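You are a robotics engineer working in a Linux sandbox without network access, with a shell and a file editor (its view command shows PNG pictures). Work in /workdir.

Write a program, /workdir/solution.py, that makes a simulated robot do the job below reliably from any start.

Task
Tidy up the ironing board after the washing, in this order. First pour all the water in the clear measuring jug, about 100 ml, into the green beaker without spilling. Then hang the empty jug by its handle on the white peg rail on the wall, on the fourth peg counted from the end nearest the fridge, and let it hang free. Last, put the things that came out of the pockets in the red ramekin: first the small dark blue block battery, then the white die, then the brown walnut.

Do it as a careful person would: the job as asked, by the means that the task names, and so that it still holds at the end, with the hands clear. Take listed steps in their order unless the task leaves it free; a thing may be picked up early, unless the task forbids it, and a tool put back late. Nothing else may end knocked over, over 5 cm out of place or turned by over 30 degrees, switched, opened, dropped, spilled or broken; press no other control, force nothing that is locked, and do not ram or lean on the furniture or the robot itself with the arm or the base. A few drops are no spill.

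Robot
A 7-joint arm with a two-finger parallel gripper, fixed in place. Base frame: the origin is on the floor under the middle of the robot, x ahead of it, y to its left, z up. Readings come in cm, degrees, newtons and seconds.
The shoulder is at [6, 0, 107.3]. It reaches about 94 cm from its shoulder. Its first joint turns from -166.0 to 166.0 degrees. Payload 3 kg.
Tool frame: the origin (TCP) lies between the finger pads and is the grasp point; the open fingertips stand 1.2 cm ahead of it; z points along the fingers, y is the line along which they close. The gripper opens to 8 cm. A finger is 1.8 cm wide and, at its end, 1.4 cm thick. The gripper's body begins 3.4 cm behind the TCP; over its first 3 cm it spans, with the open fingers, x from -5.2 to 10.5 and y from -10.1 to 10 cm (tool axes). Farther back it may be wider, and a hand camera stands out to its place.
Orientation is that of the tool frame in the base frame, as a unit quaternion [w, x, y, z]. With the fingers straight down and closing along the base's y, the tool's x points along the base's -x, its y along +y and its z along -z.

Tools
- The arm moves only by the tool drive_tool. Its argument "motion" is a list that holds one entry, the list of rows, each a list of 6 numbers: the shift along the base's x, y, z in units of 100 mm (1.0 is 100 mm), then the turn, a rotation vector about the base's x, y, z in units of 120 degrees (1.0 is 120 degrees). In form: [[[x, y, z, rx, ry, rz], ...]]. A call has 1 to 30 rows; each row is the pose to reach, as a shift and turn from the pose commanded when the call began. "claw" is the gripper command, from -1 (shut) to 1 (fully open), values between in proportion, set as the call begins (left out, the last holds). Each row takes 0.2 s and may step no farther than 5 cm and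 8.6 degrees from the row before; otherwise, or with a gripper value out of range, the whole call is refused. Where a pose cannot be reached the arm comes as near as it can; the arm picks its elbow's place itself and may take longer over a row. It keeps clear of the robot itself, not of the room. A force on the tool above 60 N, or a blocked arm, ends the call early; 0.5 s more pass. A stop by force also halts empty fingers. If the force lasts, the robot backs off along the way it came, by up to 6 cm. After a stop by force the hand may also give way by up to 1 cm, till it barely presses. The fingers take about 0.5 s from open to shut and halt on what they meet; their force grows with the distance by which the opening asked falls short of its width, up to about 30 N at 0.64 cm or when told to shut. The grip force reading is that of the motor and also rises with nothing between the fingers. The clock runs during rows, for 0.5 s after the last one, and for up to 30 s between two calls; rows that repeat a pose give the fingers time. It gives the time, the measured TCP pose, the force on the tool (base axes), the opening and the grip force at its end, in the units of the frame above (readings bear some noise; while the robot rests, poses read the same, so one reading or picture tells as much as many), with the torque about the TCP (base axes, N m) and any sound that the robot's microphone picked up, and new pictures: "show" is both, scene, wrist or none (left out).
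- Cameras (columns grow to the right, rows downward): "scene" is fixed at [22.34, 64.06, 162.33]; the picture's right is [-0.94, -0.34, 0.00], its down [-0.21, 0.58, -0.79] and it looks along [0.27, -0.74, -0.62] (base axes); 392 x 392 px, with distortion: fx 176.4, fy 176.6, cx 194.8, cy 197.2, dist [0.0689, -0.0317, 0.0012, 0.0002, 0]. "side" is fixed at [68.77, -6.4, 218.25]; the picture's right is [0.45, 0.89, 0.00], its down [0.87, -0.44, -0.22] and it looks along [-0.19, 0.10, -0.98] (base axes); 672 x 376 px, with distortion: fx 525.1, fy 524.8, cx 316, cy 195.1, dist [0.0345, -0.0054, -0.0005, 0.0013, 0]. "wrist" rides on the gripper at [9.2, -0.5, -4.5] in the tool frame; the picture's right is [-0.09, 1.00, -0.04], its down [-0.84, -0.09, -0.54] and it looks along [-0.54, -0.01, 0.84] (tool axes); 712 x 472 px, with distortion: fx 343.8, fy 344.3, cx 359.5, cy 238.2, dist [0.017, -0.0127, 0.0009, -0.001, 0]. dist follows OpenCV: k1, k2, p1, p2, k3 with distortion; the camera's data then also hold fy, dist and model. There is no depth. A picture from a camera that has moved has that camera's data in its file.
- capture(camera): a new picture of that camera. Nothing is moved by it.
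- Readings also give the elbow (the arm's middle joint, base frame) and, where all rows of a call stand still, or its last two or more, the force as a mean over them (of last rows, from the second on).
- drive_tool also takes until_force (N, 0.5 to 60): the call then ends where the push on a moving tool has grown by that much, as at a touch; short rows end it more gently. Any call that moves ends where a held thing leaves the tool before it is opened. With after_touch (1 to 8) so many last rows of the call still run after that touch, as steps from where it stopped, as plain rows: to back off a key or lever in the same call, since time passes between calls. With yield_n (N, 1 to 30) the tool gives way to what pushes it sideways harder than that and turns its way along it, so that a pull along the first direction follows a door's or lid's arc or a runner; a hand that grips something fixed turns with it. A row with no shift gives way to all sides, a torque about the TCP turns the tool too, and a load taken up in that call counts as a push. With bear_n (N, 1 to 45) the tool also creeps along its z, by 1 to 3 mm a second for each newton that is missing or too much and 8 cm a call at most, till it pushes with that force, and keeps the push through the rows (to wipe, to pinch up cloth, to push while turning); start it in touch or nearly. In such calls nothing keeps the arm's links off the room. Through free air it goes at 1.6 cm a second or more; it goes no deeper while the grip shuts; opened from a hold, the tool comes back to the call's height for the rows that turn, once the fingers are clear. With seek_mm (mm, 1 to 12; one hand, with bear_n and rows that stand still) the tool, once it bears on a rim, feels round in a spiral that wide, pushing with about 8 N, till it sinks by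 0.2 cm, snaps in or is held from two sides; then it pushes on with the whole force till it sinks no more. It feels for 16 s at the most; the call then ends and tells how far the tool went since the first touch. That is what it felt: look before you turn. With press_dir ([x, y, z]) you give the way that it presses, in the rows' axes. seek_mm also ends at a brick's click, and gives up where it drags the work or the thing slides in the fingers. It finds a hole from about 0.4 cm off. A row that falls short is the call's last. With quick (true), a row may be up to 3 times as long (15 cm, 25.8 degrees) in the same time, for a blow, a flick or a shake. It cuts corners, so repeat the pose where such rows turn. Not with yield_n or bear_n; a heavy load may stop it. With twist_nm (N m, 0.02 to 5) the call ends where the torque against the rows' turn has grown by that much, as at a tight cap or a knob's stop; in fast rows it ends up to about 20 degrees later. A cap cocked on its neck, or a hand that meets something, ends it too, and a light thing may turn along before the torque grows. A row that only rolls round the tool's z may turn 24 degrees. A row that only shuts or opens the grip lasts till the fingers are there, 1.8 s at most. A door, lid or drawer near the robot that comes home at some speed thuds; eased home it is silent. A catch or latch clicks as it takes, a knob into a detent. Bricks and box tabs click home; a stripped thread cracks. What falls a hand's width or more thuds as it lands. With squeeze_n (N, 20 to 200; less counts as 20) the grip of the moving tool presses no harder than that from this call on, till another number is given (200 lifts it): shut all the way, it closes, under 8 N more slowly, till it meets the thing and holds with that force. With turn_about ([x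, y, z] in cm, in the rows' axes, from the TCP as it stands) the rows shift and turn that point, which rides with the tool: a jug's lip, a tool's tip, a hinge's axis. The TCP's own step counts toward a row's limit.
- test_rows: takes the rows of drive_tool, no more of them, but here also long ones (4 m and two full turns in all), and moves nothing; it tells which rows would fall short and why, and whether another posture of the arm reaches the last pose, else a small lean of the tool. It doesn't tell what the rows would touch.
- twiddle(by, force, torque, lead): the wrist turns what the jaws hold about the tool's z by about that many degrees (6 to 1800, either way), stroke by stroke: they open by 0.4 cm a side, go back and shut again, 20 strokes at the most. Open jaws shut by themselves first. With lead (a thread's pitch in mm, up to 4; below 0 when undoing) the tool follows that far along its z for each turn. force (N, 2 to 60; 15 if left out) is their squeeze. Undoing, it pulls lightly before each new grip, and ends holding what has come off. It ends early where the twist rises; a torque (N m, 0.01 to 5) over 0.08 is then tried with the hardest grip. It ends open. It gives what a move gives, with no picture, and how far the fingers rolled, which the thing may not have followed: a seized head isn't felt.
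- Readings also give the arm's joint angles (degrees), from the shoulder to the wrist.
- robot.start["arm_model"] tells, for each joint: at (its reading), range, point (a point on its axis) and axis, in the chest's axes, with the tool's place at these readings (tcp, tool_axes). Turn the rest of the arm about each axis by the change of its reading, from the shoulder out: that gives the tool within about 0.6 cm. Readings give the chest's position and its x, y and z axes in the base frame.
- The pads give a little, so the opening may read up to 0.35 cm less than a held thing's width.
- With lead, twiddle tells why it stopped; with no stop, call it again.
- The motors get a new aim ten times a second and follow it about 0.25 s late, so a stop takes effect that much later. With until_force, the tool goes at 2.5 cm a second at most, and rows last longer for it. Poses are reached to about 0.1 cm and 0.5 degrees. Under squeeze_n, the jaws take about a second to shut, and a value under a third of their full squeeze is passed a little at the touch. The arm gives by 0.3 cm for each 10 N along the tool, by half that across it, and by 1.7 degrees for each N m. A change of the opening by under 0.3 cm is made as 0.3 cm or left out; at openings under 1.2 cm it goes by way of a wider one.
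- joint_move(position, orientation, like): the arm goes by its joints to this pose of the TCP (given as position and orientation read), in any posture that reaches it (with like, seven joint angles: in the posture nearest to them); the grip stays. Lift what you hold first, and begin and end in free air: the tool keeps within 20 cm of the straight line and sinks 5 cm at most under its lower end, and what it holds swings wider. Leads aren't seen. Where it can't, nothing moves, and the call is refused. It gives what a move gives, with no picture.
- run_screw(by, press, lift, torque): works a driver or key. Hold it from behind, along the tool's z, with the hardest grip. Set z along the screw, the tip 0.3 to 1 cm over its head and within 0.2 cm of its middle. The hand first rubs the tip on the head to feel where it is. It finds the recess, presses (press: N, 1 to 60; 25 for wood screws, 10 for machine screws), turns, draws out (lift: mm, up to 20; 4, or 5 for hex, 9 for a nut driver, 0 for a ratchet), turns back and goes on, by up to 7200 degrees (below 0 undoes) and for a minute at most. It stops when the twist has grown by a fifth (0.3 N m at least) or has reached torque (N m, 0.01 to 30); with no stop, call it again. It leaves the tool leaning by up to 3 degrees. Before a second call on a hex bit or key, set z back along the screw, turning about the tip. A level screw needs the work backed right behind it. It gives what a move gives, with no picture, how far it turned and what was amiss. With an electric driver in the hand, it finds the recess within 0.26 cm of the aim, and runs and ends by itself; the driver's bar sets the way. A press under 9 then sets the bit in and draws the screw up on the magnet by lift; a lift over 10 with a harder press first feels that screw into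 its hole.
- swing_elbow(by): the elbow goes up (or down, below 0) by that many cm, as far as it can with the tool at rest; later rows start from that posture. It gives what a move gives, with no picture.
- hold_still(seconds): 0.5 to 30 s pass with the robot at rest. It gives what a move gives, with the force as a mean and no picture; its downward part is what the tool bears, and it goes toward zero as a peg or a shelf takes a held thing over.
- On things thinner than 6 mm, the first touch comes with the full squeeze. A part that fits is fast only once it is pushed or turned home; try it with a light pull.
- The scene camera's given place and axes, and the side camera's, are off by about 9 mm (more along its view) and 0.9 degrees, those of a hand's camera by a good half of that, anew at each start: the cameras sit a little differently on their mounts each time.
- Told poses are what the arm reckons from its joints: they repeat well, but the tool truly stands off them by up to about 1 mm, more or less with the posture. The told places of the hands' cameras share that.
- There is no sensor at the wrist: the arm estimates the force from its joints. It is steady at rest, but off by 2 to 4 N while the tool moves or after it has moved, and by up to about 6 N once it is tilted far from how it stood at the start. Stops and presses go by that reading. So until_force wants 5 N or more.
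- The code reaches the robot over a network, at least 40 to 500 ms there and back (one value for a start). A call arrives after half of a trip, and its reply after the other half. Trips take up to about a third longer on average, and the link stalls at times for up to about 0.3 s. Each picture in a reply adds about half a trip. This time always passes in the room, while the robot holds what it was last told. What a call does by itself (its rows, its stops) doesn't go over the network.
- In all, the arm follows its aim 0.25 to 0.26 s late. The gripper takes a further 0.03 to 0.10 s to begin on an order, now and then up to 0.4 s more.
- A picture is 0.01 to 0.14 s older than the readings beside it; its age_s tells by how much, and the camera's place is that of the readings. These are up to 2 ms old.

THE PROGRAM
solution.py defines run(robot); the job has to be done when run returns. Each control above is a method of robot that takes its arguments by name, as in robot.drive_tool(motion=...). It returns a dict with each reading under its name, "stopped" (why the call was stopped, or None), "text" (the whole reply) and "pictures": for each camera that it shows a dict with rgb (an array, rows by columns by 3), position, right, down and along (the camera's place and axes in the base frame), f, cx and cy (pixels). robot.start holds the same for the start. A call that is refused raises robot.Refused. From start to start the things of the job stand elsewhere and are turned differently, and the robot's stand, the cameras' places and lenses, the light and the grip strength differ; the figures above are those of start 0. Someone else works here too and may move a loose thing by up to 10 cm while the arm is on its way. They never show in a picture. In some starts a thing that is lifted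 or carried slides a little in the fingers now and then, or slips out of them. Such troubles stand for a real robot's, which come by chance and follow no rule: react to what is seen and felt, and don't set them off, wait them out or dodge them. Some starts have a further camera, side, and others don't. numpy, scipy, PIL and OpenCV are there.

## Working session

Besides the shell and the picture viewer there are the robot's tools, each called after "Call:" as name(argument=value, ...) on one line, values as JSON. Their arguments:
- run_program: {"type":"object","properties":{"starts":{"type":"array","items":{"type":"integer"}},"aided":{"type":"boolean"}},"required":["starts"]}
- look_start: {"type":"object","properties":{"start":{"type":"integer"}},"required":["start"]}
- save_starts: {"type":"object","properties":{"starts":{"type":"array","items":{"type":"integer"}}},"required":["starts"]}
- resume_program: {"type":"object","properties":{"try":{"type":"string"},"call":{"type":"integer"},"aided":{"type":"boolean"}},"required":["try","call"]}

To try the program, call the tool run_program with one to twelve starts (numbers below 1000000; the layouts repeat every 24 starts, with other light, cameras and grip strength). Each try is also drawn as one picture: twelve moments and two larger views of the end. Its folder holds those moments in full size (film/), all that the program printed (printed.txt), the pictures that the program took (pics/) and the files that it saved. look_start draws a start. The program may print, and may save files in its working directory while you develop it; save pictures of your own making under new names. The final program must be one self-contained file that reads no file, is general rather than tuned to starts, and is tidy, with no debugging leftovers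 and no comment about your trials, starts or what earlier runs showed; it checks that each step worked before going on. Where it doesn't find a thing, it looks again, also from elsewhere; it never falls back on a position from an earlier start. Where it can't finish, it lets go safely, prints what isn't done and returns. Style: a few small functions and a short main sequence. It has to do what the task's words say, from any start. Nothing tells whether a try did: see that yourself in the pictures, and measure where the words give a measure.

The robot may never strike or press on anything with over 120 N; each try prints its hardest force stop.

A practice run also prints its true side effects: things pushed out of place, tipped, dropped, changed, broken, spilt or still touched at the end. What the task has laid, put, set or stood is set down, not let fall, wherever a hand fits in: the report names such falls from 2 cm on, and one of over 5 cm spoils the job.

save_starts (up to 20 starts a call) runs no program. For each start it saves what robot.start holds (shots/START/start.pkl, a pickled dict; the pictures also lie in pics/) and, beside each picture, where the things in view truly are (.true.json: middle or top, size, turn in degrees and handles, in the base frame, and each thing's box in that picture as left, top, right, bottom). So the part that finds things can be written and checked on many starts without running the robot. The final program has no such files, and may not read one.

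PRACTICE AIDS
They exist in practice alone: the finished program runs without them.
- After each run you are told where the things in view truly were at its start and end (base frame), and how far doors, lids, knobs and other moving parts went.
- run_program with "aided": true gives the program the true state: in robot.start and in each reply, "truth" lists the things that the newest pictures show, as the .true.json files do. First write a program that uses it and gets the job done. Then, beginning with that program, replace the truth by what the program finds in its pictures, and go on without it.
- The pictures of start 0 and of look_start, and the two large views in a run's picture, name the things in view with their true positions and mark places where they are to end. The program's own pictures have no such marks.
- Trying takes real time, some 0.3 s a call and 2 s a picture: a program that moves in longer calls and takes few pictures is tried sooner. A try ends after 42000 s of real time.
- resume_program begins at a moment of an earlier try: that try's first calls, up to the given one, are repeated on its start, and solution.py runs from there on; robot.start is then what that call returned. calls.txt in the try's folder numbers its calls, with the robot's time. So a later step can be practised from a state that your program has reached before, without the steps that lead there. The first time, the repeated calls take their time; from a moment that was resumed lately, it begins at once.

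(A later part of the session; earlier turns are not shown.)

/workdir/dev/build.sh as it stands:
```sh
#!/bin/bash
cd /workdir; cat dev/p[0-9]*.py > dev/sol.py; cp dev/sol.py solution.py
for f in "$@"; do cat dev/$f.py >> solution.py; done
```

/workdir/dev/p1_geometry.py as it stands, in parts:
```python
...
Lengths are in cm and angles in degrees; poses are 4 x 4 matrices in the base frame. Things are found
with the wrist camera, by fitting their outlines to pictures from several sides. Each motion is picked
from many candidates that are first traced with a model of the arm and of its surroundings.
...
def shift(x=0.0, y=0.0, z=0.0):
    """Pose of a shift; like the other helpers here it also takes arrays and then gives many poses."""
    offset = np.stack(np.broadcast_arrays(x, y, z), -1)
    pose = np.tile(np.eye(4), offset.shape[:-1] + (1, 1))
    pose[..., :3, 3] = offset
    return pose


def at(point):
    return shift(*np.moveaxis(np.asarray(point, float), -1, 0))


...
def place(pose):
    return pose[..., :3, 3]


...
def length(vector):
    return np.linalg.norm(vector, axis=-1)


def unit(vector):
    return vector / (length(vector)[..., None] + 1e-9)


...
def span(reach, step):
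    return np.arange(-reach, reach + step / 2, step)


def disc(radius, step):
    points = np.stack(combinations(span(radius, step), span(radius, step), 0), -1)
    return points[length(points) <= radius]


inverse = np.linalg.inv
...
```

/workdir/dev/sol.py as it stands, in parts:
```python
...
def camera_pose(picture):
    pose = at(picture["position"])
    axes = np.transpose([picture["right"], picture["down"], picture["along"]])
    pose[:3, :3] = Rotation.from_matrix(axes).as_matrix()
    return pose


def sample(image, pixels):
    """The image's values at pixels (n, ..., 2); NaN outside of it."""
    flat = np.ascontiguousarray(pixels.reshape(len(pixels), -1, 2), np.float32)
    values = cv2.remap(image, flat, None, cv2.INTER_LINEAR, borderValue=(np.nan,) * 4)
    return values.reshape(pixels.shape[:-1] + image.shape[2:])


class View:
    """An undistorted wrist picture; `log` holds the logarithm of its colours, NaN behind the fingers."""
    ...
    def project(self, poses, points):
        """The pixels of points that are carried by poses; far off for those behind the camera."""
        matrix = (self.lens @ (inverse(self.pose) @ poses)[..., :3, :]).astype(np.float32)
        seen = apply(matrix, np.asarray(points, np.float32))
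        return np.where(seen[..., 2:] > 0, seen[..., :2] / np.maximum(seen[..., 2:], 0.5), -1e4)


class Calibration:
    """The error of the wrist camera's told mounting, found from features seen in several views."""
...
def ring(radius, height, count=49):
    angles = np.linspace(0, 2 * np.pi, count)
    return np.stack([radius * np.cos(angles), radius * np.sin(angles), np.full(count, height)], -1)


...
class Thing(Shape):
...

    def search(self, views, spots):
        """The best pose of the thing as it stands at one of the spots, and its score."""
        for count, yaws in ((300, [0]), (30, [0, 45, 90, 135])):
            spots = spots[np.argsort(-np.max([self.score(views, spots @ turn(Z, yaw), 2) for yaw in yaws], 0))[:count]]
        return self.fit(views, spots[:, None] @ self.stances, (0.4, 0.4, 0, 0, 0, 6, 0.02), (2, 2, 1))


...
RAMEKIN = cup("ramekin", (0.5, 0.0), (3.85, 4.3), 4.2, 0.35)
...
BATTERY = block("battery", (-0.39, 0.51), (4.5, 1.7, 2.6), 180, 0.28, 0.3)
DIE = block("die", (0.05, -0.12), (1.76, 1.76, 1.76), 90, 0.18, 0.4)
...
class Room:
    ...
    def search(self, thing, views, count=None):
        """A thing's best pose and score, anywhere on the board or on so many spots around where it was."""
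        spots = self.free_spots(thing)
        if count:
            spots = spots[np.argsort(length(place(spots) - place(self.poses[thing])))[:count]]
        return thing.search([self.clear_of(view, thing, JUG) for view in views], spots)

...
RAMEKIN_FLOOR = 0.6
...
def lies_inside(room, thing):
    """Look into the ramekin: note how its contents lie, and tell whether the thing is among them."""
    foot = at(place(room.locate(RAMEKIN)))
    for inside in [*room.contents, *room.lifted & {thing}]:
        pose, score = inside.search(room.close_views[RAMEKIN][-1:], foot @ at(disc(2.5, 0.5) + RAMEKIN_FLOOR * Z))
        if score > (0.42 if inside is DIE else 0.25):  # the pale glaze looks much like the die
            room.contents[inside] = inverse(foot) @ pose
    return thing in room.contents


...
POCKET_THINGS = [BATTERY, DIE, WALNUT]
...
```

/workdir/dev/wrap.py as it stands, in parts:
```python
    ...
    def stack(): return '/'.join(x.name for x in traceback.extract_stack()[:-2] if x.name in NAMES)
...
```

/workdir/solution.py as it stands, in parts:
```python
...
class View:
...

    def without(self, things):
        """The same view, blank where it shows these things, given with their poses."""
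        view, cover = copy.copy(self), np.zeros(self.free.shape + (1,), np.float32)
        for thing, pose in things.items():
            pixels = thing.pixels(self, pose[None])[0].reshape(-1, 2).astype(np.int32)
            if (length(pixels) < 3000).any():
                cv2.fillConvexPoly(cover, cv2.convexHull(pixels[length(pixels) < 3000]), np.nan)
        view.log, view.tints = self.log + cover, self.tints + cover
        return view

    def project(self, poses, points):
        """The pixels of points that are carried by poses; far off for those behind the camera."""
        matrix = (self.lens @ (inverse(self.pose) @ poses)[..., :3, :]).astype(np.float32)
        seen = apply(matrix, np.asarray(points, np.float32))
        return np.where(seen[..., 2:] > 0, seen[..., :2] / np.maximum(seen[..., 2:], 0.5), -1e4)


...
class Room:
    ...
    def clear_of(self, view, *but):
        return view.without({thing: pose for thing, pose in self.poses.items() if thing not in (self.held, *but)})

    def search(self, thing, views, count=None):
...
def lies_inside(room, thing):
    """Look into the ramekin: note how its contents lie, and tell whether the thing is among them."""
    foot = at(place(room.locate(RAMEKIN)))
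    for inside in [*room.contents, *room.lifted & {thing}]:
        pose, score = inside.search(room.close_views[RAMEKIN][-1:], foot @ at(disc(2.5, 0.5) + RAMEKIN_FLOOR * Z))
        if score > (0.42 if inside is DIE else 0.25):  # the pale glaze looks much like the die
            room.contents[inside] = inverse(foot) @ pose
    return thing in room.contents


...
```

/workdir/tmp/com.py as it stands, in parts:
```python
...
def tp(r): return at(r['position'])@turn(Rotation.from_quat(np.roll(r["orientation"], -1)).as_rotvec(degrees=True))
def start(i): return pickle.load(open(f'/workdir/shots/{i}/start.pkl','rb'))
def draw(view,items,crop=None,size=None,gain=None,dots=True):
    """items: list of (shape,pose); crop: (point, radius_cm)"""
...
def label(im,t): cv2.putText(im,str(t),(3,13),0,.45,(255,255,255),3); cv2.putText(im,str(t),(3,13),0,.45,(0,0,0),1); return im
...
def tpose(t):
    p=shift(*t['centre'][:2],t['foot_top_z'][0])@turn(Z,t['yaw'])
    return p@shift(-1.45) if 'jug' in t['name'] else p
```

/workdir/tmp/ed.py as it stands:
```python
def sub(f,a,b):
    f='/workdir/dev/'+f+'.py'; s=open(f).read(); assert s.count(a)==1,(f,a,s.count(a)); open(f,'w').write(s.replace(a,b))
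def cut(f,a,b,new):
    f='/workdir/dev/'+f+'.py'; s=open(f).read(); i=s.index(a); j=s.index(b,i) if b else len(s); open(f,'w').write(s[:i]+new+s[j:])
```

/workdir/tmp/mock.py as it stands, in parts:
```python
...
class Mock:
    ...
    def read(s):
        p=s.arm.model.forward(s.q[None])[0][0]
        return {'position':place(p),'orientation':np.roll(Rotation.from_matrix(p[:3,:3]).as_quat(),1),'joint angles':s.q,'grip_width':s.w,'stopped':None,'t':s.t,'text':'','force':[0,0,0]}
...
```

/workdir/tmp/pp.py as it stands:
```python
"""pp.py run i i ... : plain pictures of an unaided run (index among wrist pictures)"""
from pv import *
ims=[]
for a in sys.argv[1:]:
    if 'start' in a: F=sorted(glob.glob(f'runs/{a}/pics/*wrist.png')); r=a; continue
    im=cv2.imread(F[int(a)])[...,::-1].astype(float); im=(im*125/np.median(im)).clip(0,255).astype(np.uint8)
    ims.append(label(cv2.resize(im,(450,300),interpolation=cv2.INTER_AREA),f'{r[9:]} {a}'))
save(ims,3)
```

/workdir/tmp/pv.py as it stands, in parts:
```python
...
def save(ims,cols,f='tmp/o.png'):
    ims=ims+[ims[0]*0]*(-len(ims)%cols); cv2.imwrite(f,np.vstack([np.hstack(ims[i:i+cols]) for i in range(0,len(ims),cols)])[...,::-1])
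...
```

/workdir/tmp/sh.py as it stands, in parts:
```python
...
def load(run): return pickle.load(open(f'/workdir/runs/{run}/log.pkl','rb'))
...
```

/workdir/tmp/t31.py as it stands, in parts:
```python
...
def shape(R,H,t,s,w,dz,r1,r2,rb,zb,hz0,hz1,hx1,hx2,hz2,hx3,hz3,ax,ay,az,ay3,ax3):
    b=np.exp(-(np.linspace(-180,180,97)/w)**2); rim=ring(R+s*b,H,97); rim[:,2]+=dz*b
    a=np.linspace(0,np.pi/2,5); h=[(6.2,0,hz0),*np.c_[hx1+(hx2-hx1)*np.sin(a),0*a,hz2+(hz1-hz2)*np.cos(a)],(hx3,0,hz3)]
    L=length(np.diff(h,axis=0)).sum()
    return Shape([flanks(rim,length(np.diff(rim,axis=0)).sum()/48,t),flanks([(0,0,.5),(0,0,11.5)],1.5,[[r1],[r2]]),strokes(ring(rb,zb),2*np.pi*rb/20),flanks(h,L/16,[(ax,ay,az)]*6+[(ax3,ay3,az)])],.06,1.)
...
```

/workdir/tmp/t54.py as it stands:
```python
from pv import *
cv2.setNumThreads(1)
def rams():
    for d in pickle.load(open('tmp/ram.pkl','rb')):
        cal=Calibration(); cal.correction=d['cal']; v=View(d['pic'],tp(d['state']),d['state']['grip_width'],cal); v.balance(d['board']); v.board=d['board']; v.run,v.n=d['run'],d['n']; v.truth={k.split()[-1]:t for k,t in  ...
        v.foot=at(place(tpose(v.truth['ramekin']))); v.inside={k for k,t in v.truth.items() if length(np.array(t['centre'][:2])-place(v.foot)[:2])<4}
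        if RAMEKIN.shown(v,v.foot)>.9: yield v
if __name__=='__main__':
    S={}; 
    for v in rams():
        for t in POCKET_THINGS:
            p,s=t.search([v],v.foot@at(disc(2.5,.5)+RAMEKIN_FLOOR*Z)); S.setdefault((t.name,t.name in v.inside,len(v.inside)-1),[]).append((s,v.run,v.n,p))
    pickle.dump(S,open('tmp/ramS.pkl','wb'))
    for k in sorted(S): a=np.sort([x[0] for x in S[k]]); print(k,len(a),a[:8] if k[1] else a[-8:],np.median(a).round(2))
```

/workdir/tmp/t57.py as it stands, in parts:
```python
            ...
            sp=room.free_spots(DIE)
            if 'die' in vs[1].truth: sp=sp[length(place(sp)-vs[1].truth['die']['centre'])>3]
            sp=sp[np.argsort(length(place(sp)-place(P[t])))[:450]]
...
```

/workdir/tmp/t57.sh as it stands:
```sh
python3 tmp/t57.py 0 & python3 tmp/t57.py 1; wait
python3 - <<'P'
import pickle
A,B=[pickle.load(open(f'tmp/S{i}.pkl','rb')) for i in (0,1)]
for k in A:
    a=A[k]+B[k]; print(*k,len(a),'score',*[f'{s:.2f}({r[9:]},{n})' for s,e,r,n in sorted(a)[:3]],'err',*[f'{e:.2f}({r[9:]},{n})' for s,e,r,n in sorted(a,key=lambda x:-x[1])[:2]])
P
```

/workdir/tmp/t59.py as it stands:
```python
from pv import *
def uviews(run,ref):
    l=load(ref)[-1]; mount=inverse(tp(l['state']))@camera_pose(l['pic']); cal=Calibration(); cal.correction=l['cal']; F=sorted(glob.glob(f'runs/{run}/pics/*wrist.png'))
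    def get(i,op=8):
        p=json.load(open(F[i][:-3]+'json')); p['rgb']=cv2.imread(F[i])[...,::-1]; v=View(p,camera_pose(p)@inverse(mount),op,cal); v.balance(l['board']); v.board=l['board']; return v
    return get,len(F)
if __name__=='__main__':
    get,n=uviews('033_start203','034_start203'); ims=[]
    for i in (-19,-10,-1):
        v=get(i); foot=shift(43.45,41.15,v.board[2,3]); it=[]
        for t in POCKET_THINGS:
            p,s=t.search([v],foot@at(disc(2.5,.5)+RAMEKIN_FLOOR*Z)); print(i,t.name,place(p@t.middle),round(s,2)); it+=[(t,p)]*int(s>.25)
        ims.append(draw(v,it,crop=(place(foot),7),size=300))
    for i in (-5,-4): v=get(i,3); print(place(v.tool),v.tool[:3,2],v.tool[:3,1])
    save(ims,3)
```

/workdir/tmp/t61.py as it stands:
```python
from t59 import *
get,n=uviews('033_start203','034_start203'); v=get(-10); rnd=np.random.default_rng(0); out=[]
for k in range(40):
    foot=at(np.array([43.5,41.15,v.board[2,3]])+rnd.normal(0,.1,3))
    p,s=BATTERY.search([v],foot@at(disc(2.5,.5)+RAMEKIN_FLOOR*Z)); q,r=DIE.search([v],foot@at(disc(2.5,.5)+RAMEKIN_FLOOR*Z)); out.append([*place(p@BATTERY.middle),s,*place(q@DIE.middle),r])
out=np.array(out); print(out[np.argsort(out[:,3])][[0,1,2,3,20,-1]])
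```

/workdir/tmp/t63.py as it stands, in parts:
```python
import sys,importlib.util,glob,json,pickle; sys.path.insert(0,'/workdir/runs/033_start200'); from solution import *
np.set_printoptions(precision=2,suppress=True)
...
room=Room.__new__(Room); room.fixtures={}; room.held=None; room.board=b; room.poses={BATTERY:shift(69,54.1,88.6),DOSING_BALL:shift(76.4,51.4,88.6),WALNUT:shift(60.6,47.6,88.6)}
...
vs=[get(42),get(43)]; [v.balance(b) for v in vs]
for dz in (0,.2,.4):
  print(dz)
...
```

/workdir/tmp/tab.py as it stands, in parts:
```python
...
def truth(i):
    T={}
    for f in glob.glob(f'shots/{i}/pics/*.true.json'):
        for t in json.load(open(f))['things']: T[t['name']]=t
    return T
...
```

```bash
cd /workdir && cat > tmp/e.py <<'E'
from ed import *
sub('p4_things','''    def search(self, views, spots):
        """The best pose of the thing as it stands at one of the spots, and its score."""
''','''    def search(self, views, spots, tallest=np.inf):
        """The best pose of the thing as it stands, no taller than that, at one of the spots, and its score."""
        stances = self.stances[2 * place(self.stances @ self.middle)[:, 2] < tallest]
''')
sub('p4_things',"spots[:, None] @ self.stances, (0.4, 0.4, 0, 0, 0, 6, 0.02), (2, 2, 1))","spots[:, None] @ stances, (0.4, 0.4, 0, 0, 0, 6, 0.02), (2, 2, 1), 8)")
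sub('p7_job',"""    for inside in [*room.contents, *room.lifted & {thing}]:
        pose, score = inside.search(room.close_views[RAMEKIN][-1:], foot @ at(disc(2.5, 0.5) + RAMEKIN_FLOOR * Z))
        if score > (0.42 if""","""    floor = foot @ at(disc(2.5, 0.5) + RAMEKIN_FLOOR * Z)
    for inside in [*room.contents, *room.lifted & {thing}]:
        pose, score = inside.search(room.close_views[RAMEKIN][-1:], floor, tallest=4)
        if score > (0.39 if""")
E
(cd tmp && python3 e.py); dev/build.sh wrap
python3 - <<'E'
s=open('/workdir/tmp/t54.py').read()
s=s.replace("RAMEKIN_FLOOR*Z));","RAMEKIN_FLOOR*Z),4); e=length((place(p@t.middle)-v.truth[t.name]['centre'])[:2]) if t.name in v.inside else 0;").replace("v.n,p))","v.n,e))").replace("np.median(a).round(2))","np.median(a).round(2),'err',np.sort([x[3] for x in S[k]])[-3:])")
open('/workdir/tmp/t54.py','w').write(s)
E
sed -i 's/RAMEKIN_FLOOR\*Z))/RAMEKIN_FLOOR*Z),4)/g' tmp/t61.py; (python3 tmp/t54.py > tmp/a.txt &  python3 tmp/t61.py;  sed 's#/workdir/runs/033_start200#/workdir#; s/for dz in (0,.2,.4)/for dz in (.2,)/' tmp/t63.py > tmp/t64.py; python3 tmp/t64.py | tail -8 | paste - - - -; wait); cat tmp/a.txt
```

```text
[[43.06 40.18 89.98  0.52 42.21 42.62 89.56  0.58]
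 [43.04 40.18 89.83  0.52 42.2  42.64 89.41  0.58]
 [43.05 40.18 89.93  0.52 42.21 42.63 89.51  0.58]
 [43.06 40.18 89.85  0.52 42.2  42.63 89.43  0.58]
 [43.07 40.17 89.77  0.52 42.19 42.64 89.35  0.58]
 [43.1  40.16 90.03  0.52 42.21 42.62 89.61  0.58]]
1.30/0.50 1.30/0.50 1.30/0.50 1.30/0.50	1.30/0.50 1.30/0.50 1.30/0.50 1.30/0.50	1.30/0.50 1.30/0.50 1.30/0.50 1.30/0.50	1.30/0.50 1.30/0.50 1.30/0.50 1.30/0.50
1.30/0.50 1.30/0.50 1.30/0.50 1.30/0.50	1.30/0.50 1.30/0.50 1.30/0.50 1.30/0.50	1.30/0.50 1.30/0.50 1.30/0.50 1.30/0.50	1.30/0.50 1.30/0.50 1.30/0.50 1.30/0.50
('battery', False, 0) 51 [0.04 0.05 0.05 0.05 0.05 0.05 0.05 0.06] 0.04 err [0 0 0]
('battery', False, 1) 1 [0.04] 0.04 err [0]
('battery', True, 1) 47 [0.41 0.43 0.45 0.46 0.46 0.46 0.47 0.48] 0.52 err [0.54 1.1  1.1 ]
('battery', True, 2) 47 [0.34 0.44 0.46 0.46 0.46 0.47 0.47 0.48] 0.52 err [0.61 1.07 1.09]
('battery', True, 3) 43 [0.36 0.4  0.47 0.47 0.49 0.51 0.52 0.52] 0.55 err [0.42 0.52 0.57]
('battery', True, 4) 1 [0.54] 0.54 err [0.61]
('die', False, 0) 51 [0.27 0.27 0.28 0.28 0.29 0.29 0.3  0.38] 0.19 err [0 0 0]
('die', False, 1) 48 [0.33 0.33 0.33 0.34 0.34 0.35 0.35 0.37] 0.25 err [0 0 0]
('die', False, 2) 2 [0.23 0.31] 0.27 err [0 0]
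('die', True, 2) 45 [0.5  0.52 0.56 0.58 0.59 0.59 0.59 0.6 ] 0.63 err [0.15 0.19 0.21]
('die', True, 3) 43 [0.36 0.5  0.52 0.55 0.55 0.55 0.56 0.56] 0.62 err [0.14 0.19 2.73]
('die', True, 4) 1 [0.51] 0.51 err [0.24]
('walnut', False, 0) 51 [0.07 0.07 0.07 0.07 0.07 0.07 0.07 0.07] 0.06 err [0 0 0]
('walnut', False, 1) 48 [0.07 0.07 0.07 0.07 0.08 0.08 0.08 0.08] 0.06 err [0 0 0]
('walnut', False, 2) 46 [0.14 0.15 0.15 0.15 0.15 0.15 0.15 0.15] 0.12 err [0 0 0]
('walnut', False, 3) 1 [0.13] 0.13 err [0]
('walnut', True, 2) 1 [0.51] 0.51 err [0.43]
('walnut', True, 3) 42 [0.5  0.51 0.51 0.51 0.51 0.52 0.53 0.53] 0.56 err [0.75 0.81 0.9 ]
('walnut', True, 4) 1 [0.47] 0.47 err [0.25]
```

```bash
cd /workdir && sed -i "s/\['centre'\])>3\]/['centre'])>6]/" tmp/t57.py && time bash tmp/t57.sh
```

```text
survey ramekin 39 score 0.30(26,0) 0.33(22,0) 0.33(23,0) err 0.25(132,0) 0.23(47,0)
survey beaker 39 score 0.37(160,0) 0.43(17,0) 0.46(113,0) err 0.50(42,0) 0.36(73,0)
survey dosing ball 39 score 0.44(23,0) 0.46(119,0) 0.46(119,0) err 0.29(42,0) 0.26(47,0)
survey jug 39 score 0.62(62,0) 0.63(160,0) 0.64(14,0) err 0.27(48,0) 0.25(0,0)
survey battery 39 score 0.31(15,0) 0.38(159,0) 0.39(73,0) err 0.20(105,0) 0.19(42,0)
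survey walnut 39 score 0.36(48,0) 0.40(13,0) 0.41(147,0) err 0.41(42,0) 0.39(54,0)
survey die 39 score 0.21(26,0) 0.30(20,0) 0.31(105,0) err 0.21(42,0) 0.18(113,0)
survey false die 39 score -0.13(15,0) -0.12(159,0) -0.12(62,0) err 0.00(0,0) 0.00(10,0)
close battery 47 score 0.44(21,36) 0.44(54,37) 0.45(17,36) err 0.19(57,68) 0.17(14,43)
close false die 133 score -0.23(10,56) -0.17(113,47) -0.16(154,56) err 0.00(0,43) 0.00(0,52)
close die 42 score 0.33(26,46) 0.36(53,92) 0.38(4,45) err 0.20(54,40) 0.19(53,92)
close walnut 44 score 0.42(57,91) 0.42(7,76) 0.43(13,54) err 0.45(53,68) 0.30(42,113)
real	6m31.672s
user	12m27.594s
sys	0m6.186s
```

```bash
cd /workdir && cat > tmp/t65.py <<'E'
from t54 import *
S=pickle.load(open('tmp/ramS.pkl','rb')); bad={(r,n) for k in S if k[0]=='battery' and k[2]<3 for s,r,n,e in S[k] if e>.5}; ims=[]
for v in rams():
    if (v.run,v.n) in bad:
        p,s=BATTERY.search([v],v.foot@at(disc(2.5,.5)+RAMEKIN_FLOOR*Z),4); t=v.truth['battery']; print(v.run,v.n,place(p@BATTERY.middle),s,t['centre'],t.get('tilt'))
        ims.append(draw(v,[(BATTERY,p)],crop=(place(v.foot),5.5),size=200,gain=170/np.median(v.grey)))
save(ims,len(ims))
E
python3 tmp/t65.py
```

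```text
015_start1 52 [62.84 37.5  88.35] 0.3355343364028204 [62.8, 38.1, 88.8] 0
017_start18 43 [71.57 41.17 88.8 ] 0.4953805446624756 [71.3, 40.7, 88.8] 0
017_start22 74 [35.98 29.2  89.8 ] 0.49510917663574217 [36.2, 28.7, 89.8] 0
027_start26 44 [45.07 42.67 89.4 ] 0.4805419921875 [45.8, 43.5, 89.4] 0
027_start26 53 [45.49 42.96 88.95] 0.48374009132385254 [46.0, 43.9, 89.4] 0
032_start47 90 [85.18 29.32 89.9 ] 0.43343095779418944 [85.4, 30.4, 89.9] 0
032_start47 114 [85.18 29.66 89.9 ] 0.47382779121398927 [85.5, 30.7, 89.9] 0
```

View /workdir/tmp/o.png

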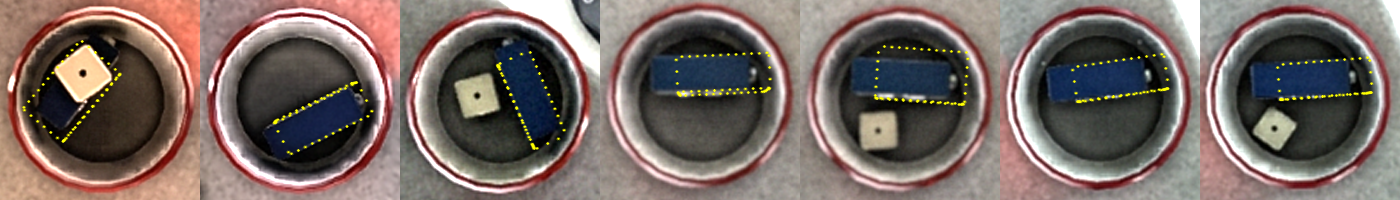

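```bash
cd /workdir && cat > tmp/t66.py <<'E'
from t54 import *
def within(v,pose,points):
    view,cover=copy.copy(v),np.full(v.free.shape+(1,),np.nan,np.float32); cv2.fillConvexPoly(cover,v.project(pose,points).round().astype(np.int32),0)
    view.log,view.tints=v.log+cover,v.tints+cover; return view
S={}; R=float(sys.argv[1])
for v in rams():
    w=within(v,v.foot@shift(*np.random.normal(0,.07,2)),ring(R,2.6))
    for t in POCKET_THINGS:
        if t is not DIE and t.name not in v.inside: continue
        p,s=t.search([w],v.foot@at(disc(2.5,.5)+RAMEKIN_FLOOR*Z),4); e=length((place(p@t.middle)-v.truth[t.name]['centre'])[:2]) if t.name in v.inside else 0
        S.setdefault((t.name,t.name in v.inside,len(v.inside)-1),[]).append((s,v.run,v.n,e))
print(R)
for k in sorted(S):
    a=np.sort([x[0] for x in S[k]])
    if len(a)>3: print(k,a[:4] if k[1] else a[-4:],np.median(a).round(2),'err',np.sort([x[3] for x in S[k]])[-3:])
E
(python3 tmp/t66.py 3.45 > tmp/a.txt & python3 tmp/t66.py 3.75 > tmp/b.txt; wait); cat tmp/a.txt tmp/b.txt
```

```text
3.45
('battery', True, 1) [0.41 0.43 0.44 0.45] 0.51 err [0.42 0.46 0.67]
('battery', True, 2) [0.34 0.44 0.46 0.46] 0.52 err [0.41 0.46 1.48]
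('battery', True, 3) [0.4  0.42 0.47 0.48] 0.54 err [0.52 0.61 0.75]
('die', False, 0) [0.27 0.29 0.29 0.3 ] 0.12 err [0 0 0]
('die', False, 1) [0.33 0.34 0.34 0.37] 0.23 err [0 0 0]
('die', True, 2) [0.5  0.52 0.55 0.58] 0.63 err [0.16 0.19 0.22]
('die', True, 3) [0.36 0.5  0.52 0.54] 0.62 err [0.18 0.23 2.23]
('walnut', True, 3) [0.42 0.48 0.49 0.49] 0.53 err [0.8  0.81 0.82]
3.75
('battery', True, 1) [0.41 0.43 0.45 0.46] 0.52 err [0.3  0.31 0.32]
('battery', True, 2) [0.32 0.44 0.46 0.46] 0.52 err [0.28 0.3  0.89]
('battery', True, 3) [0.4  0.41 0.47 0.48] 0.55 err [0.35 0.36 0.36]
('die', False, 0) [0.28 0.29 0.29 0.3 ] 0.14 err [0 0 0]
('die', False, 1) [0.33 0.34 0.34 0.37] 0.23 err [0 0 0]
('die', True, 2) [0.5  0.52 0.55 0.58] 0.63 err [0.15 0.19 0.21]
('die', True, 3) [0.41 0.5  0.52 0.55] 0.62 err [0.15 0.2  2.46]
('walnut', True, 3) [0.44 0.46 0.49 0.5 ] 0.54 err [0.7  0.82 0.91]
```

```bash
cd /workdir && cat > tmp/e.py <<'E'
from ed import *
cut('p3_vision','''    def without(self, things):''','''    def project(''','''    def blanked(self, regions, around=False):
        """The same view, blank within the outlines of these sets of pixels, or else all around them."""
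        view, within = copy.copy(self), np.zeros_like(self.free)
        for pixels in regions:
            if (length(pixels) < 3000).any():
                cv2.fillConvexPoly(within, cv2.convexHull(pixels[length(pixels) < 3000].round().astype(np.int32)), 1)
        cover = np.where(within == around, 0, np.nan).astype(np.float32)[..., None]
        view.log, view.tints = self.log + cover, self.tints + cover
        return view

''')
sub('p5_room',"""        return view.without({thing: pose for thing, pose in self.poses.items() if thing not in (self.held, *but)})
""","""        \"\"\"A view with all known things blanked out, but for the given ones.\"\"\"
        return view.blanked(thing.pixels(view, pose[None])[0]
                            for thing, pose in self.poses.items() if thing not in (self.held, *but))
""")
sub('p7_job',"""    floor = foot @ at(disc(2.5, 0.5) + RAMEKIN_FLOOR * Z)
""","""    floor, view = foot @ at(disc(2.5, 0.5) + RAMEKIN_FLOOR * Z), room.close_views[RAMEKIN][-1]
    view = view.blanked([view.project(foot, ring(3.75, 2.6))], around=True)
""")
sub('p7_job',"inside.search(room.close_views[RAMEKIN][-1:], floor,","inside.search([view], floor,")
sub('p7_job',"  # the pale glaze looks much like the die","  # the glaze has nearly the die's tint")
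E
(cd tmp && python3 e.py); dev/build.sh; awk 'length>120{print FNR": "length}' solution.py; grep -c "without(" solution.py
cat > tmp/end.py <<'E'
"""end.py NNN.. : per unaided run, the hung jug from the wrist, the emptied jug, and the last view into the ramekin"""
from pv import *
cols=[]
for d in [d for a in sys.argv[1:] for d in sorted(glob.glob(f'runs/{a}*_start*' if len(a)==3 else f'runs/{a}'))]:
    F=sorted(glob.glob(d+'/pics/*wrist.png')); J=[json.load(open(f[:-3]+'json')) for f in F]
    def crop(i,r):
        im=cv2.imread(F[i])[...,::-1].astype(float); im=im*125/np.median(im); x,y=int(J[i]['cx']),int(J[i]['cy']); r=min(int(r*J[i]['f']),y,im.shape[0]-y)
        return cv2.resize((255*(im[y-r:y+r,x-r:x+r]/255)**.8).clip(0,255).astype(np.uint8),(210,210),interpolation=cv2.INTER_AREA if r>105 else cv2.INTER_CUBIC)
    h=[i for i,j in enumerate(J) if j['position'][2]>133 and j['along'][2]>-.8][-1]
    cols.append(np.vstack([label(crop(h,.65),d.split('start')[1]),crop(-1,.25)]))
save(cols,6)
E
```

```text
0
```

Call:
run_program(starts=[206,207,208,209,210,211])

```text
start 206: the program ran to its end; ended at 548 s after 253 calls; force stops 0; side effects: none; picture: runs/035_start206/film.png
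truly, at the start (base frame, cm): measuring jug middle [9.2, 36.2, 96.1], turned -155.0 degrees; picnic beaker middle [3.8, 54.5, 93.6], turned 127.0 degrees; nine volt battery middle [34.1, 35.9, 90.1], turned 33.0 degrees; ramekin middle [58.7, 40.1, 90.9], turned 124.0 degrees; die middle [42.6, 55.9, 89.7], turned 170.0 degrees; walnut middle [60.8, 31.9, 90.3], turned -43.0 degrees
truly, at the end (base frame, cm): measuring jug middle [40.4, 61.7, 136.2], turned 15.0 degrees; picnic beaker middle [3.8, 54.5, 93.6], turned 127.0 degrees; nine volt battery middle [57.5, 40.8, 90.7], turned 65.0 degrees; ramekin middle [58.7, 40.4, 90.9], turned 125.0 degrees; die middle [60.1, 42.2, 90.3], turned -123.0 degrees; walnut middle [60.2, 39.2, 90.9], turned -88.0 degrees; dosing ball middle [64.2, 49.1, 91.6], turned -90.0 degrees; ironing board middle [43.1, 43.1, 44.7], turned 0.0 degrees
Trouble: the jug slipped out of the fingers.
All done.

start 207: the program ran to its end; ended at 542 s after 223 calls; force stops 0; side effects: none; picture: runs/035_start207/film.png
truly, at the start (base frame, cm): measuring jug middle [29.9, 47.8, 95.3], turned -39.0 degrees; picnic beaker middle [6.7, 52.4, 92.8], turned 147.0 degrees; nine volt battery middle [66.9, 28.4, 89.3], turned -71.0 degrees; ramekin middle [57.6, 35.6, 90.2], turned -5.0 degrees; die middle [28.1, 34.2, 89.0], turned 146.0 degrees; walnut middle [63.7, 56.9, 89.5], turned -115.0 degrees
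truly, at the end (base frame, cm): measuring jug middle [37.5, 65.6, 135.5], turned 17.0 degrees; picnic beaker middle [6.7, 52.4, 92.8], turned 147.0 degrees; nine volt battery middle [58.5, 34.5, 89.9], turned 29.0 degrees; ramekin middle [57.7, 35.4, 90.2], turned -5.0 degrees; die middle [55.6, 35.0, 89.6], turned 25.0 degrees; walnut middle [57.7, 36.9, 90.1], turned -2.0 degrees; dosing ball middle [64.5, 50.0, 90.8], turned -90.0 degrees; ironing board middle [43.4, 44.1, 44.0], turned 0.0 degrees
All done.

start 208: the program ran to its end; ended at 446 s after 222 calls; force stops 0; side effects: none; picture: runs/035_start208/film.png
truly, at the start (base frame, cm): measuring jug middle [54.1, 36.5, 96.1], turned -159.0 degrees; picnic beaker middle [23.0, 24.5, 93.6], turned 19.0 degrees; nine volt battery middle [55.0, 23.0, 90.2], turned -90.0 degrees; ramekin middle [62.7, 54.8, 91.0], turned -174.0 degrees; die middle [77.0, 30.6, 89.8], turned -30.0 degrees; walnut middle [76.0, 34.9, 90.4], turned 104.0 degrees
truly, at the end (base frame, cm): measuring jug middle [41.6, 58.2, 136.2], turned 15.0 degrees; picnic beaker middle [23.0, 24.5, 93.6], turned 19.0 degrees; nine volt battery middle [64.1, 55.6, 90.8], turned -62.0 degrees; ramekin middle [63.0, 55.1, 91.0], turned -175.0 degrees; die middle [61.3, 56.3, 90.4], turned -107.0 degrees; walnut middle [62.5, 53.5, 91.0], turned 127.0 degrees; dosing ball middle [77.2, 45.2, 91.6], turned -91.0 degrees; ironing board middle [56.1, 39.5, 44.8], turned -1.0 degrees
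All done.

start 209: the program ran to its end; ended at 499 s after 233 calls; force stops 0; side effects: none; picture: runs/035_start209/film.png
truly, at the start (base frame, cm): measuring jug middle [45.1, 39.0, 94.9], turned 44.0 degrees; picnic beaker middle [13.0, 57.5, 92.5], turned 145.0 degrees; nine volt battery middle [60.4, 36.7, 89.0], turned 128.0 degrees; ramekin middle [56.0, 61.6, 89.8], turned 162.0 degrees; die middle [64.5, 65.0, 88.7], turned -116.0 degrees; walnut middle [75.4, 42.5, 89.2], turned 104.0 degrees
truly, at the end (base frame, cm): measuring jug middle [40.0, 66.8, 135.1], turned 16.0 degrees; picnic beaker middle [13.0, 57.5, 92.5], turned 145.0 degrees; nine volt battery middle [56.9, 63.2, 89.6], turned 157.0 degrees; ramekin middle [56.4, 61.9, 89.8], turned 163.0 degrees; die middle [57.3, 60.3, 89.3], turned -106.0 degrees; walnut middle [54.6, 61.1, 89.8], turned 114.0 degrees; ironing board middle [58.5, 48.3, 43.6], turned 0.0 degrees; dosing ball middle [79.6, 54.4, 90.4], turned -90.0 degrees
All done.

start 210: the program ran to its end; ended at 433 s after 219 calls; force stops 0; side effects: none; picture: runs/035_start210/film.png
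truly, at the start (base frame, cm): measuring jug middle [46.4, 36.4, 94.2], turned -166.0 degrees; picnic beaker middle [33.7, 60.4, 91.7], turned -58.0 degrees; nine volt battery middle [53.9, 59.1, 88.2], turned 98.0 degrees; ramekin middle [70.0, 41.5, 89.1], turned 109.0 degrees; die middle [67.5, 33.4, 87.8], turned 162.0 degrees; walnut middle [79.5, 28.9, 88.4], turned 88.0 degrees
truly, at the end (base frame, cm): measuring jug middle [34.7, 63.8, 134.3], turned 14.0 degrees; picnic beaker middle [33.7, 60.4, 91.7], turned -58.0 degrees; nine volt battery middle [69.6, 43.0, 88.8], turned 19.0 degrees; ramekin middle [70.0, 41.5, 89.1], turned 109.0 degrees; die middle [71.6, 41.5, 88.4], turned -155.0 degrees; walnut middle [69.5, 39.8, 89.3], turned 82.0 degrees; dosing ball middle [77.3, 53.0, 89.7], turned -88.0 degrees; ironing board middle [56.5, 46.3, 42.9], turned 2.0 degrees
All done.

start 211: the program ran to its end; ended at 492 s after 209 calls; force stops 0; side effects: none; picture: runs/035_start211/film.png
truly, at the start (base frame, cm): measuring jug middle [23.9, 45.5, 95.1], turned -171.0 degrees; picnic beaker middle [24.9, 60.0, 92.6], turned -131.0 degrees; nine volt battery middle [24.0, 32.5, 89.1], turned -36.0 degrees; ramekin middle [47.4, 45.0, 89.9], turned -15.0 degrees; die middle [54.0, 33.7, 88.7], turned 73.0 degrees; walnut middle [51.8, 50.4, 89.3], turned 33.0 degrees
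truly, at the end (base frame, cm): measuring jug middle [40.9, 66.0, 135.2], turned 18.0 degrees; picnic beaker middle [24.9, 60.0, 92.6], turned -131.0 degrees; nine volt battery middle [47.6, 43.7, 89.7], turned -145.0 degrees; ramekin middle [47.2, 44.8, 89.9], turned -12.0 degrees; die middle [45.0, 44.2, 89.3], turned 19.0 degrees; walnut middle [47.3, 46.6, 89.9], turned 23.0 degrees; dosing ball middle [60.0, 53.5, 90.6], turned -90.0 degrees; ironing board middle [38.9, 47.7, 43.7], turned 0.0 degrees
All done.
```

```bash
cd /workdir && python3 tmp/end.py 035
```

```text
(no output)
```

View /workdir/tmp/o.png

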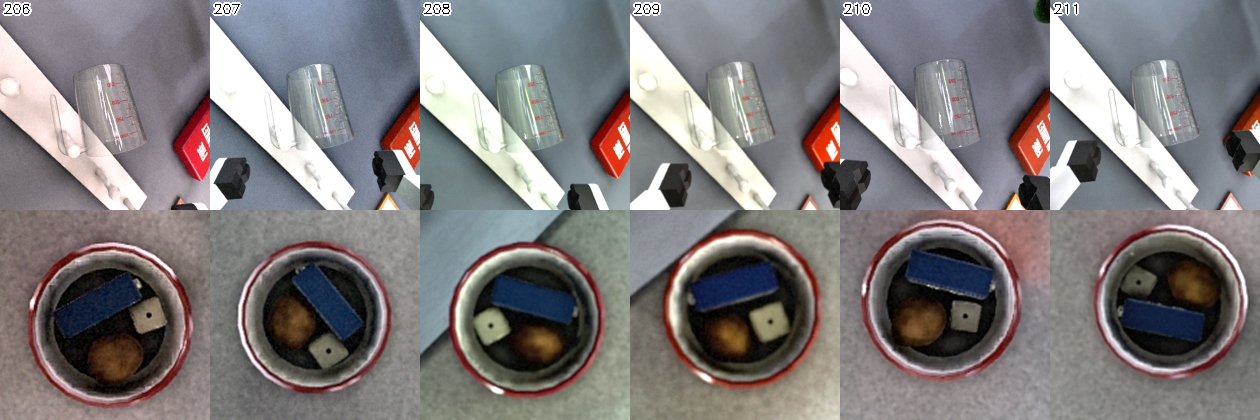

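```bash
cd /workdir; grep -n -B9 -m1 hold_still runs/035_start206/calls.txt | tr '\n' ';'; n=$(sed '/hold_still/q' runs/035_start206/calls.txt | grep -c capture); echo $n; python3 tmp/pp.py 035_start206 $n $((n+1)) $((n+3))
```

```text
74-74 185.7 s drive_tool;75-75 186.7 s drive_tool;76-76 186.8 s capture;77-77 191.0 s drive_tool;78-78 191.1 s capture;79-79 194.9 s drive_tool;80-80 195.0 s capture;81-81 198.3 s drive_tool;82-82 204.1 s drive_tool;83:83 205.8 s hold_still;28
```

View /workdir/tmp/o.png

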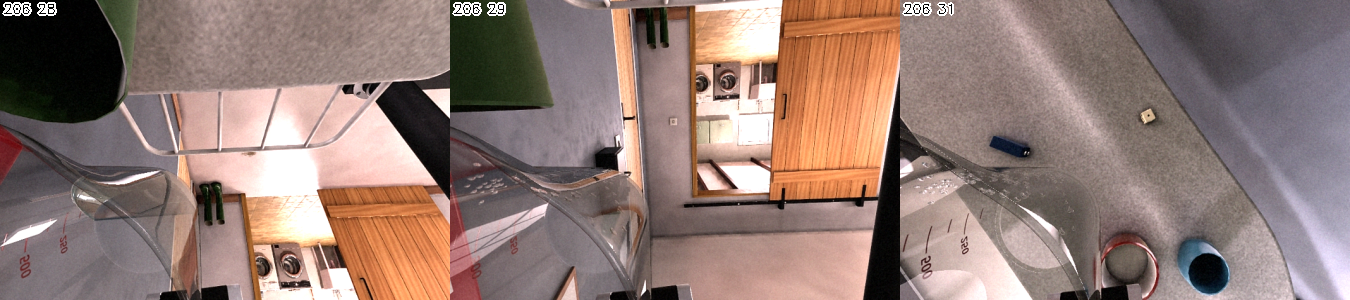

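Call:
run_program(starts=[212,213,214,215,216,217])

```text
start 212: the program ran to its end; ended at 502 s after 223 calls; force stops 0; side effects: none; picture: runs/036_start212/film.png
truly, at the start (base frame, cm): measuring jug middle [51.9, 31.8, 95.0], turned -150.0 degrees; picnic beaker middle [25.3, 44.8, 92.5], turned 126.0 degrees; nine volt battery middle [43.9, 18.0, 89.1], turned 121.0 degrees; ramekin middle [56.6, 8.5, 89.9], turned -78.0 degrees; die middle [79.1, 17.8, 88.6], turned 95.0 degrees; walnut middle [66.1, 16.3, 89.3], turned 171.0 degrees
truly, at the end (base frame, cm): measuring jug middle [74.0, 30.9, 135.0], turned -19.0 degrees; picnic beaker middle [25.3, 44.8, 92.5], turned 126.0 degrees; nine volt battery middle [56.3, 8.0, 89.7], turned 138.0 degrees; ramekin middle [57.1, 8.8, 89.9], turned -77.0 degrees; die middle [56.2, 10.6, 89.2], turned 150.0 degrees; walnut middle [58.7, 9.5, 89.9], turned 164.0 degrees; dosing ball middle [74.3, 12.2, 90.5], turned -135.0 degrees; ironing board middle [55.2, 22.9, 43.7], turned -45.0 degrees
All done.

start 213: the program ran to its end; ended at 536 s after 220 calls; force stops 0; side effects: none; picture: runs/036_start213/film.png
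truly, at the start (base frame, cm): measuring jug middle [41.2, 30.7, 94.7], turned -13.0 degrees; picnic beaker middle [13.2, 52.8, 92.2], turned -36.0 degrees; nine volt battery middle [60.8, 25.0, 88.7], turned -58.0 degrees; ramekin middle [57.8, 39.3, 89.6], turned 49.0 degrees; die middle [50.6, 47.7, 88.4], turned 134.0 degrees; walnut middle [66.1, 21.4, 88.9], turned -52.0 degrees
truly, at the end (base frame, cm): measuring jug middle [44.6, 60.5, 134.8], turned 14.0 degrees; picnic beaker middle [13.2, 52.8, 92.2], turned -36.0 degrees; nine volt battery middle [56.9, 38.2, 89.3], turned -18.0 degrees; ramekin middle [57.3, 39.1, 89.6], turned 50.0 degrees; die middle [56.0, 40.6, 89.0], turned 80.0 degrees; walnut middle [58.9, 40.0, 89.7], turned -29.0 degrees; dosing ball middle [70.8, 43.5, 90.2], turned -93.0 degrees; ironing board middle [49.5, 38.5, 43.4], turned -3.0 degrees
All done.

start 214: the program ran to its end; ended at 464 s after 219 calls; force stops 0; side effects: none; picture: runs/036_start214/film.png
truly, at the start (base frame, cm): measuring jug middle [32.5, 58.3, 95.2], turned -44.0 degrees; picnic beaker middle [0.7, 68.8, 92.7], turned -11.0 degrees; nine volt battery middle [8.3, 52.2, 89.2], turned -42.0 degrees; ramekin middle [37.2, 29.4, 90.1], turned -26.0 degrees; die middle [31.9, 72.2, 88.9], turned 20.0 degrees; walnut middle [39.4, 36.8, 89.4], turned -62.0 degrees
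truly, at the end (base frame, cm): measuring jug middle [51.2, 60.3, 135.4], turned 124.0 degrees; picnic beaker middle [0.7, 68.8, 92.7], turned -11.0 degrees; nine volt battery middle [36.2, 30.1, 89.8], turned -114.0 degrees; ramekin middle [37.2, 29.4, 90.1], turned -25.0 degrees; die middle [37.5, 27.3, 89.5], turned 94.0 degrees; walnut middle [39.0, 29.9, 90.0], turned -79.0 degrees; dosing ball middle [52.6, 43.5, 90.7], turned -128.0 degrees; ironing board middle [32.3, 51.8, 43.9], turned -38.0 degrees
All done.

start 215: the program ran to its end; ended at 416 s after 211 calls; force stops 0; side effects: none; picture: runs/036_start215/film.png
truly, at the start (base frame, cm): measuring jug middle [54.5, 44.3, 95.2], turned 6.0 degrees; picnic beaker middle [32.9, 50.2, 92.7], turned 119.0 degrees; nine volt battery middle [52.5, 34.0, 89.3], turned -79.0 degrees; ramekin middle [84.3, 30.6, 90.1], turned 80.0 degrees; die middle [52.9, 58.1, 88.8], turned -44.0 degrees; walnut middle [70.9, 38.7, 89.5], turned 32.0 degrees
truly, at the end (base frame, cm): measuring jug middle [43.7, 64.1, 135.4], turned 13.0 degrees; picnic beaker middle [32.9, 50.2, 92.7], turned 119.0 degrees; nine volt battery middle [85.8, 30.2, 89.9], turned -117.0 degrees; ramekin middle [84.6, 30.8, 90.1], turned 79.0 degrees; die middle [84.8, 33.1, 89.4], turned -85.0 degrees; walnut middle [82.8, 30.7, 90.1], turned -92.0 degrees; dosing ball middle [85.7, 49.5, 90.7], turned -93.0 degrees; ironing board middle [64.4, 44.6, 43.9], turned -3.0 degrees
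All done.

start 216: the program ran to its end; ended at 541 s after 241 calls; force stops 0; side effects: none; picture: runs/036_start216/film.png
truly, at the start (base frame, cm): measuring jug middle [73.6, 7.0, 95.0], turned 41.0 degrees; picnic beaker middle [35.5, 44.3, 92.5], turned 8.0 degrees; nine volt battery middle [47.3, 4.0, 89.0], turned -20.0 degrees; ramekin middle [65.6, -9.7, 89.8], turned 5.0 degrees; die middle [55.6, 21.7, 88.7], turned 73.0 degrees; walnut middle [61.2, -19.5, 89.2], turned 111.0 degrees
truly, at the end (base frame, cm): measuring jug middle [77.1, 16.2, 135.0], turned -27.0 degrees; picnic beaker middle [35.5, 44.3, 92.5], turned 8.0 degrees; nine volt battery middle [64.5, -8.3, 89.6], turned 54.0 degrees; ramekin middle [65.7, -9.1, 89.8], turned 10.0 degrees; die middle [67.3, -8.3, 89.3], turned -39.0 degrees; walnut middle [66.4, -10.8, 90.0], turned 160.0 degrees; dosing ball middle [78.4, -5.0, 90.5], turned -139.0 degrees; ironing board middle [60.1, 6.9, 43.7], turned -49.0 degrees
All done.

start 217: the program ran to its end; ended at 481 s after 227 calls; force stops 0; side effects: none; picture: runs/036_start217/film.png
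truly, at the start (base frame, cm): measuring jug middle [29.9, 37.3, 94.2], turned 104.0 degrees; picnic beaker middle [27.0, 59.9, 91.7], turned -92.0 degrees; nine volt battery middle [75.8, 32.7, 88.2], turned 72.0 degrees; ramekin middle [64.4, 38.0, 89.1], turned -49.0 degrees; die middle [58.7, 55.2, 87.9], turned 146.0 degrees; walnut middle [74.0, 45.0, 88.4], turned -41.0 degrees
truly, at the end (base frame, cm): measuring jug middle [34.6, 62.7, 134.3], turned 17.0 degrees; picnic beaker middle [27.0, 59.9, 91.7], turned -92.0 degrees; nine volt battery middle [62.7, 38.6, 88.8], turned 72.0 degrees; ramekin middle [64.0, 38.2, 89.1], turned -49.0 degrees; die middle [65.1, 40.0, 88.5], turned 166.0 degrees; walnut middle [65.2, 37.3, 88.9], turned -60.0 degrees; dosing ball middle [74.0, 51.4, 89.7], turned -88.0 degrees; ironing board middle [53.1, 44.7, 42.9], turned 2.0 degrees
All done.
```

```bash
cd /workdir; cat > tmp/wet2.py <<'E'
from pv import *
import warnings; warnings.simplefilter('ignore')
def beaker(n):
    for k in (n%24,n%24+24):
        for f in glob.glob(f'shots/{k}/pics/*.true.json'):
            T=json.load(open(f)); T=T if isinstance(T,list) else T.get('things',T)
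            for t in T:
                if 'beaker' in t['name']: return np.array([*t['centre'][:2],t['foot_top_z'][0]])
ims=[]
for d in [d for a in sys.argv[1:] for d in sorted(glob.glob(f'runs/{a}_start*'))]:
    n=int(d.split('start')[1]); b=beaker(n); F=sorted(glob.glob(d+'/pics/*wrist.png')); C=[l.split()[-1] for l in open(d+'/calls.txt')]
    k=[i for i in range(len(C)-1) if C[i:i+2]==['hold_still','capture']][0]; g=span(22,.21); x,y=np.meshgrid(g,-g); P=np.stack([x,y,0*x],-1); S=[]
    for f in F[C[:k].count('capture')+3:]:
        p=json.load(open(f[:-3]+'json'))
        if unit(b-p['position'])@p['along']<.45: continue
        p['rgb']=cv2.imread(f)[...,::-1]; c=camera_pose(p); s=start(n%24); m=inverse(tp(s))@camera_pose(s['pictures']['wrist']); v=View(p,c@inverse(m),8,Calibration())
        im=sample(v.log,v.project(at(b+6*X),P.reshape(-1,3)).reshape(P.shape[:2]+(2,))).mean(2)
        if np.isfinite(im).mean()>.45: S.append(im-np.nanmedian(im[70:140,90:170]))
    m=np.nan_to_num(np.nanmedian(S,0),nan=-1) if S else 0*x; ims.append(label(np.repeat((170+m*250).clip(0,255).astype(np.uint8)[:210,:210,None],3,2).copy(),n))
save(ims,6)
E
python3 tmp/end.py 036; cp tmp/o.png tmp/o1.png; python3 tmp/wet2.py 035 036; python3 -c "
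import cv2,numpy as np; cv2.imwrite('tmp/o.png',np.vstack([cv2.imread('tmp/o1.png'),cv2.imread('tmp/o.png')]))"
```

```text
(no output)
```

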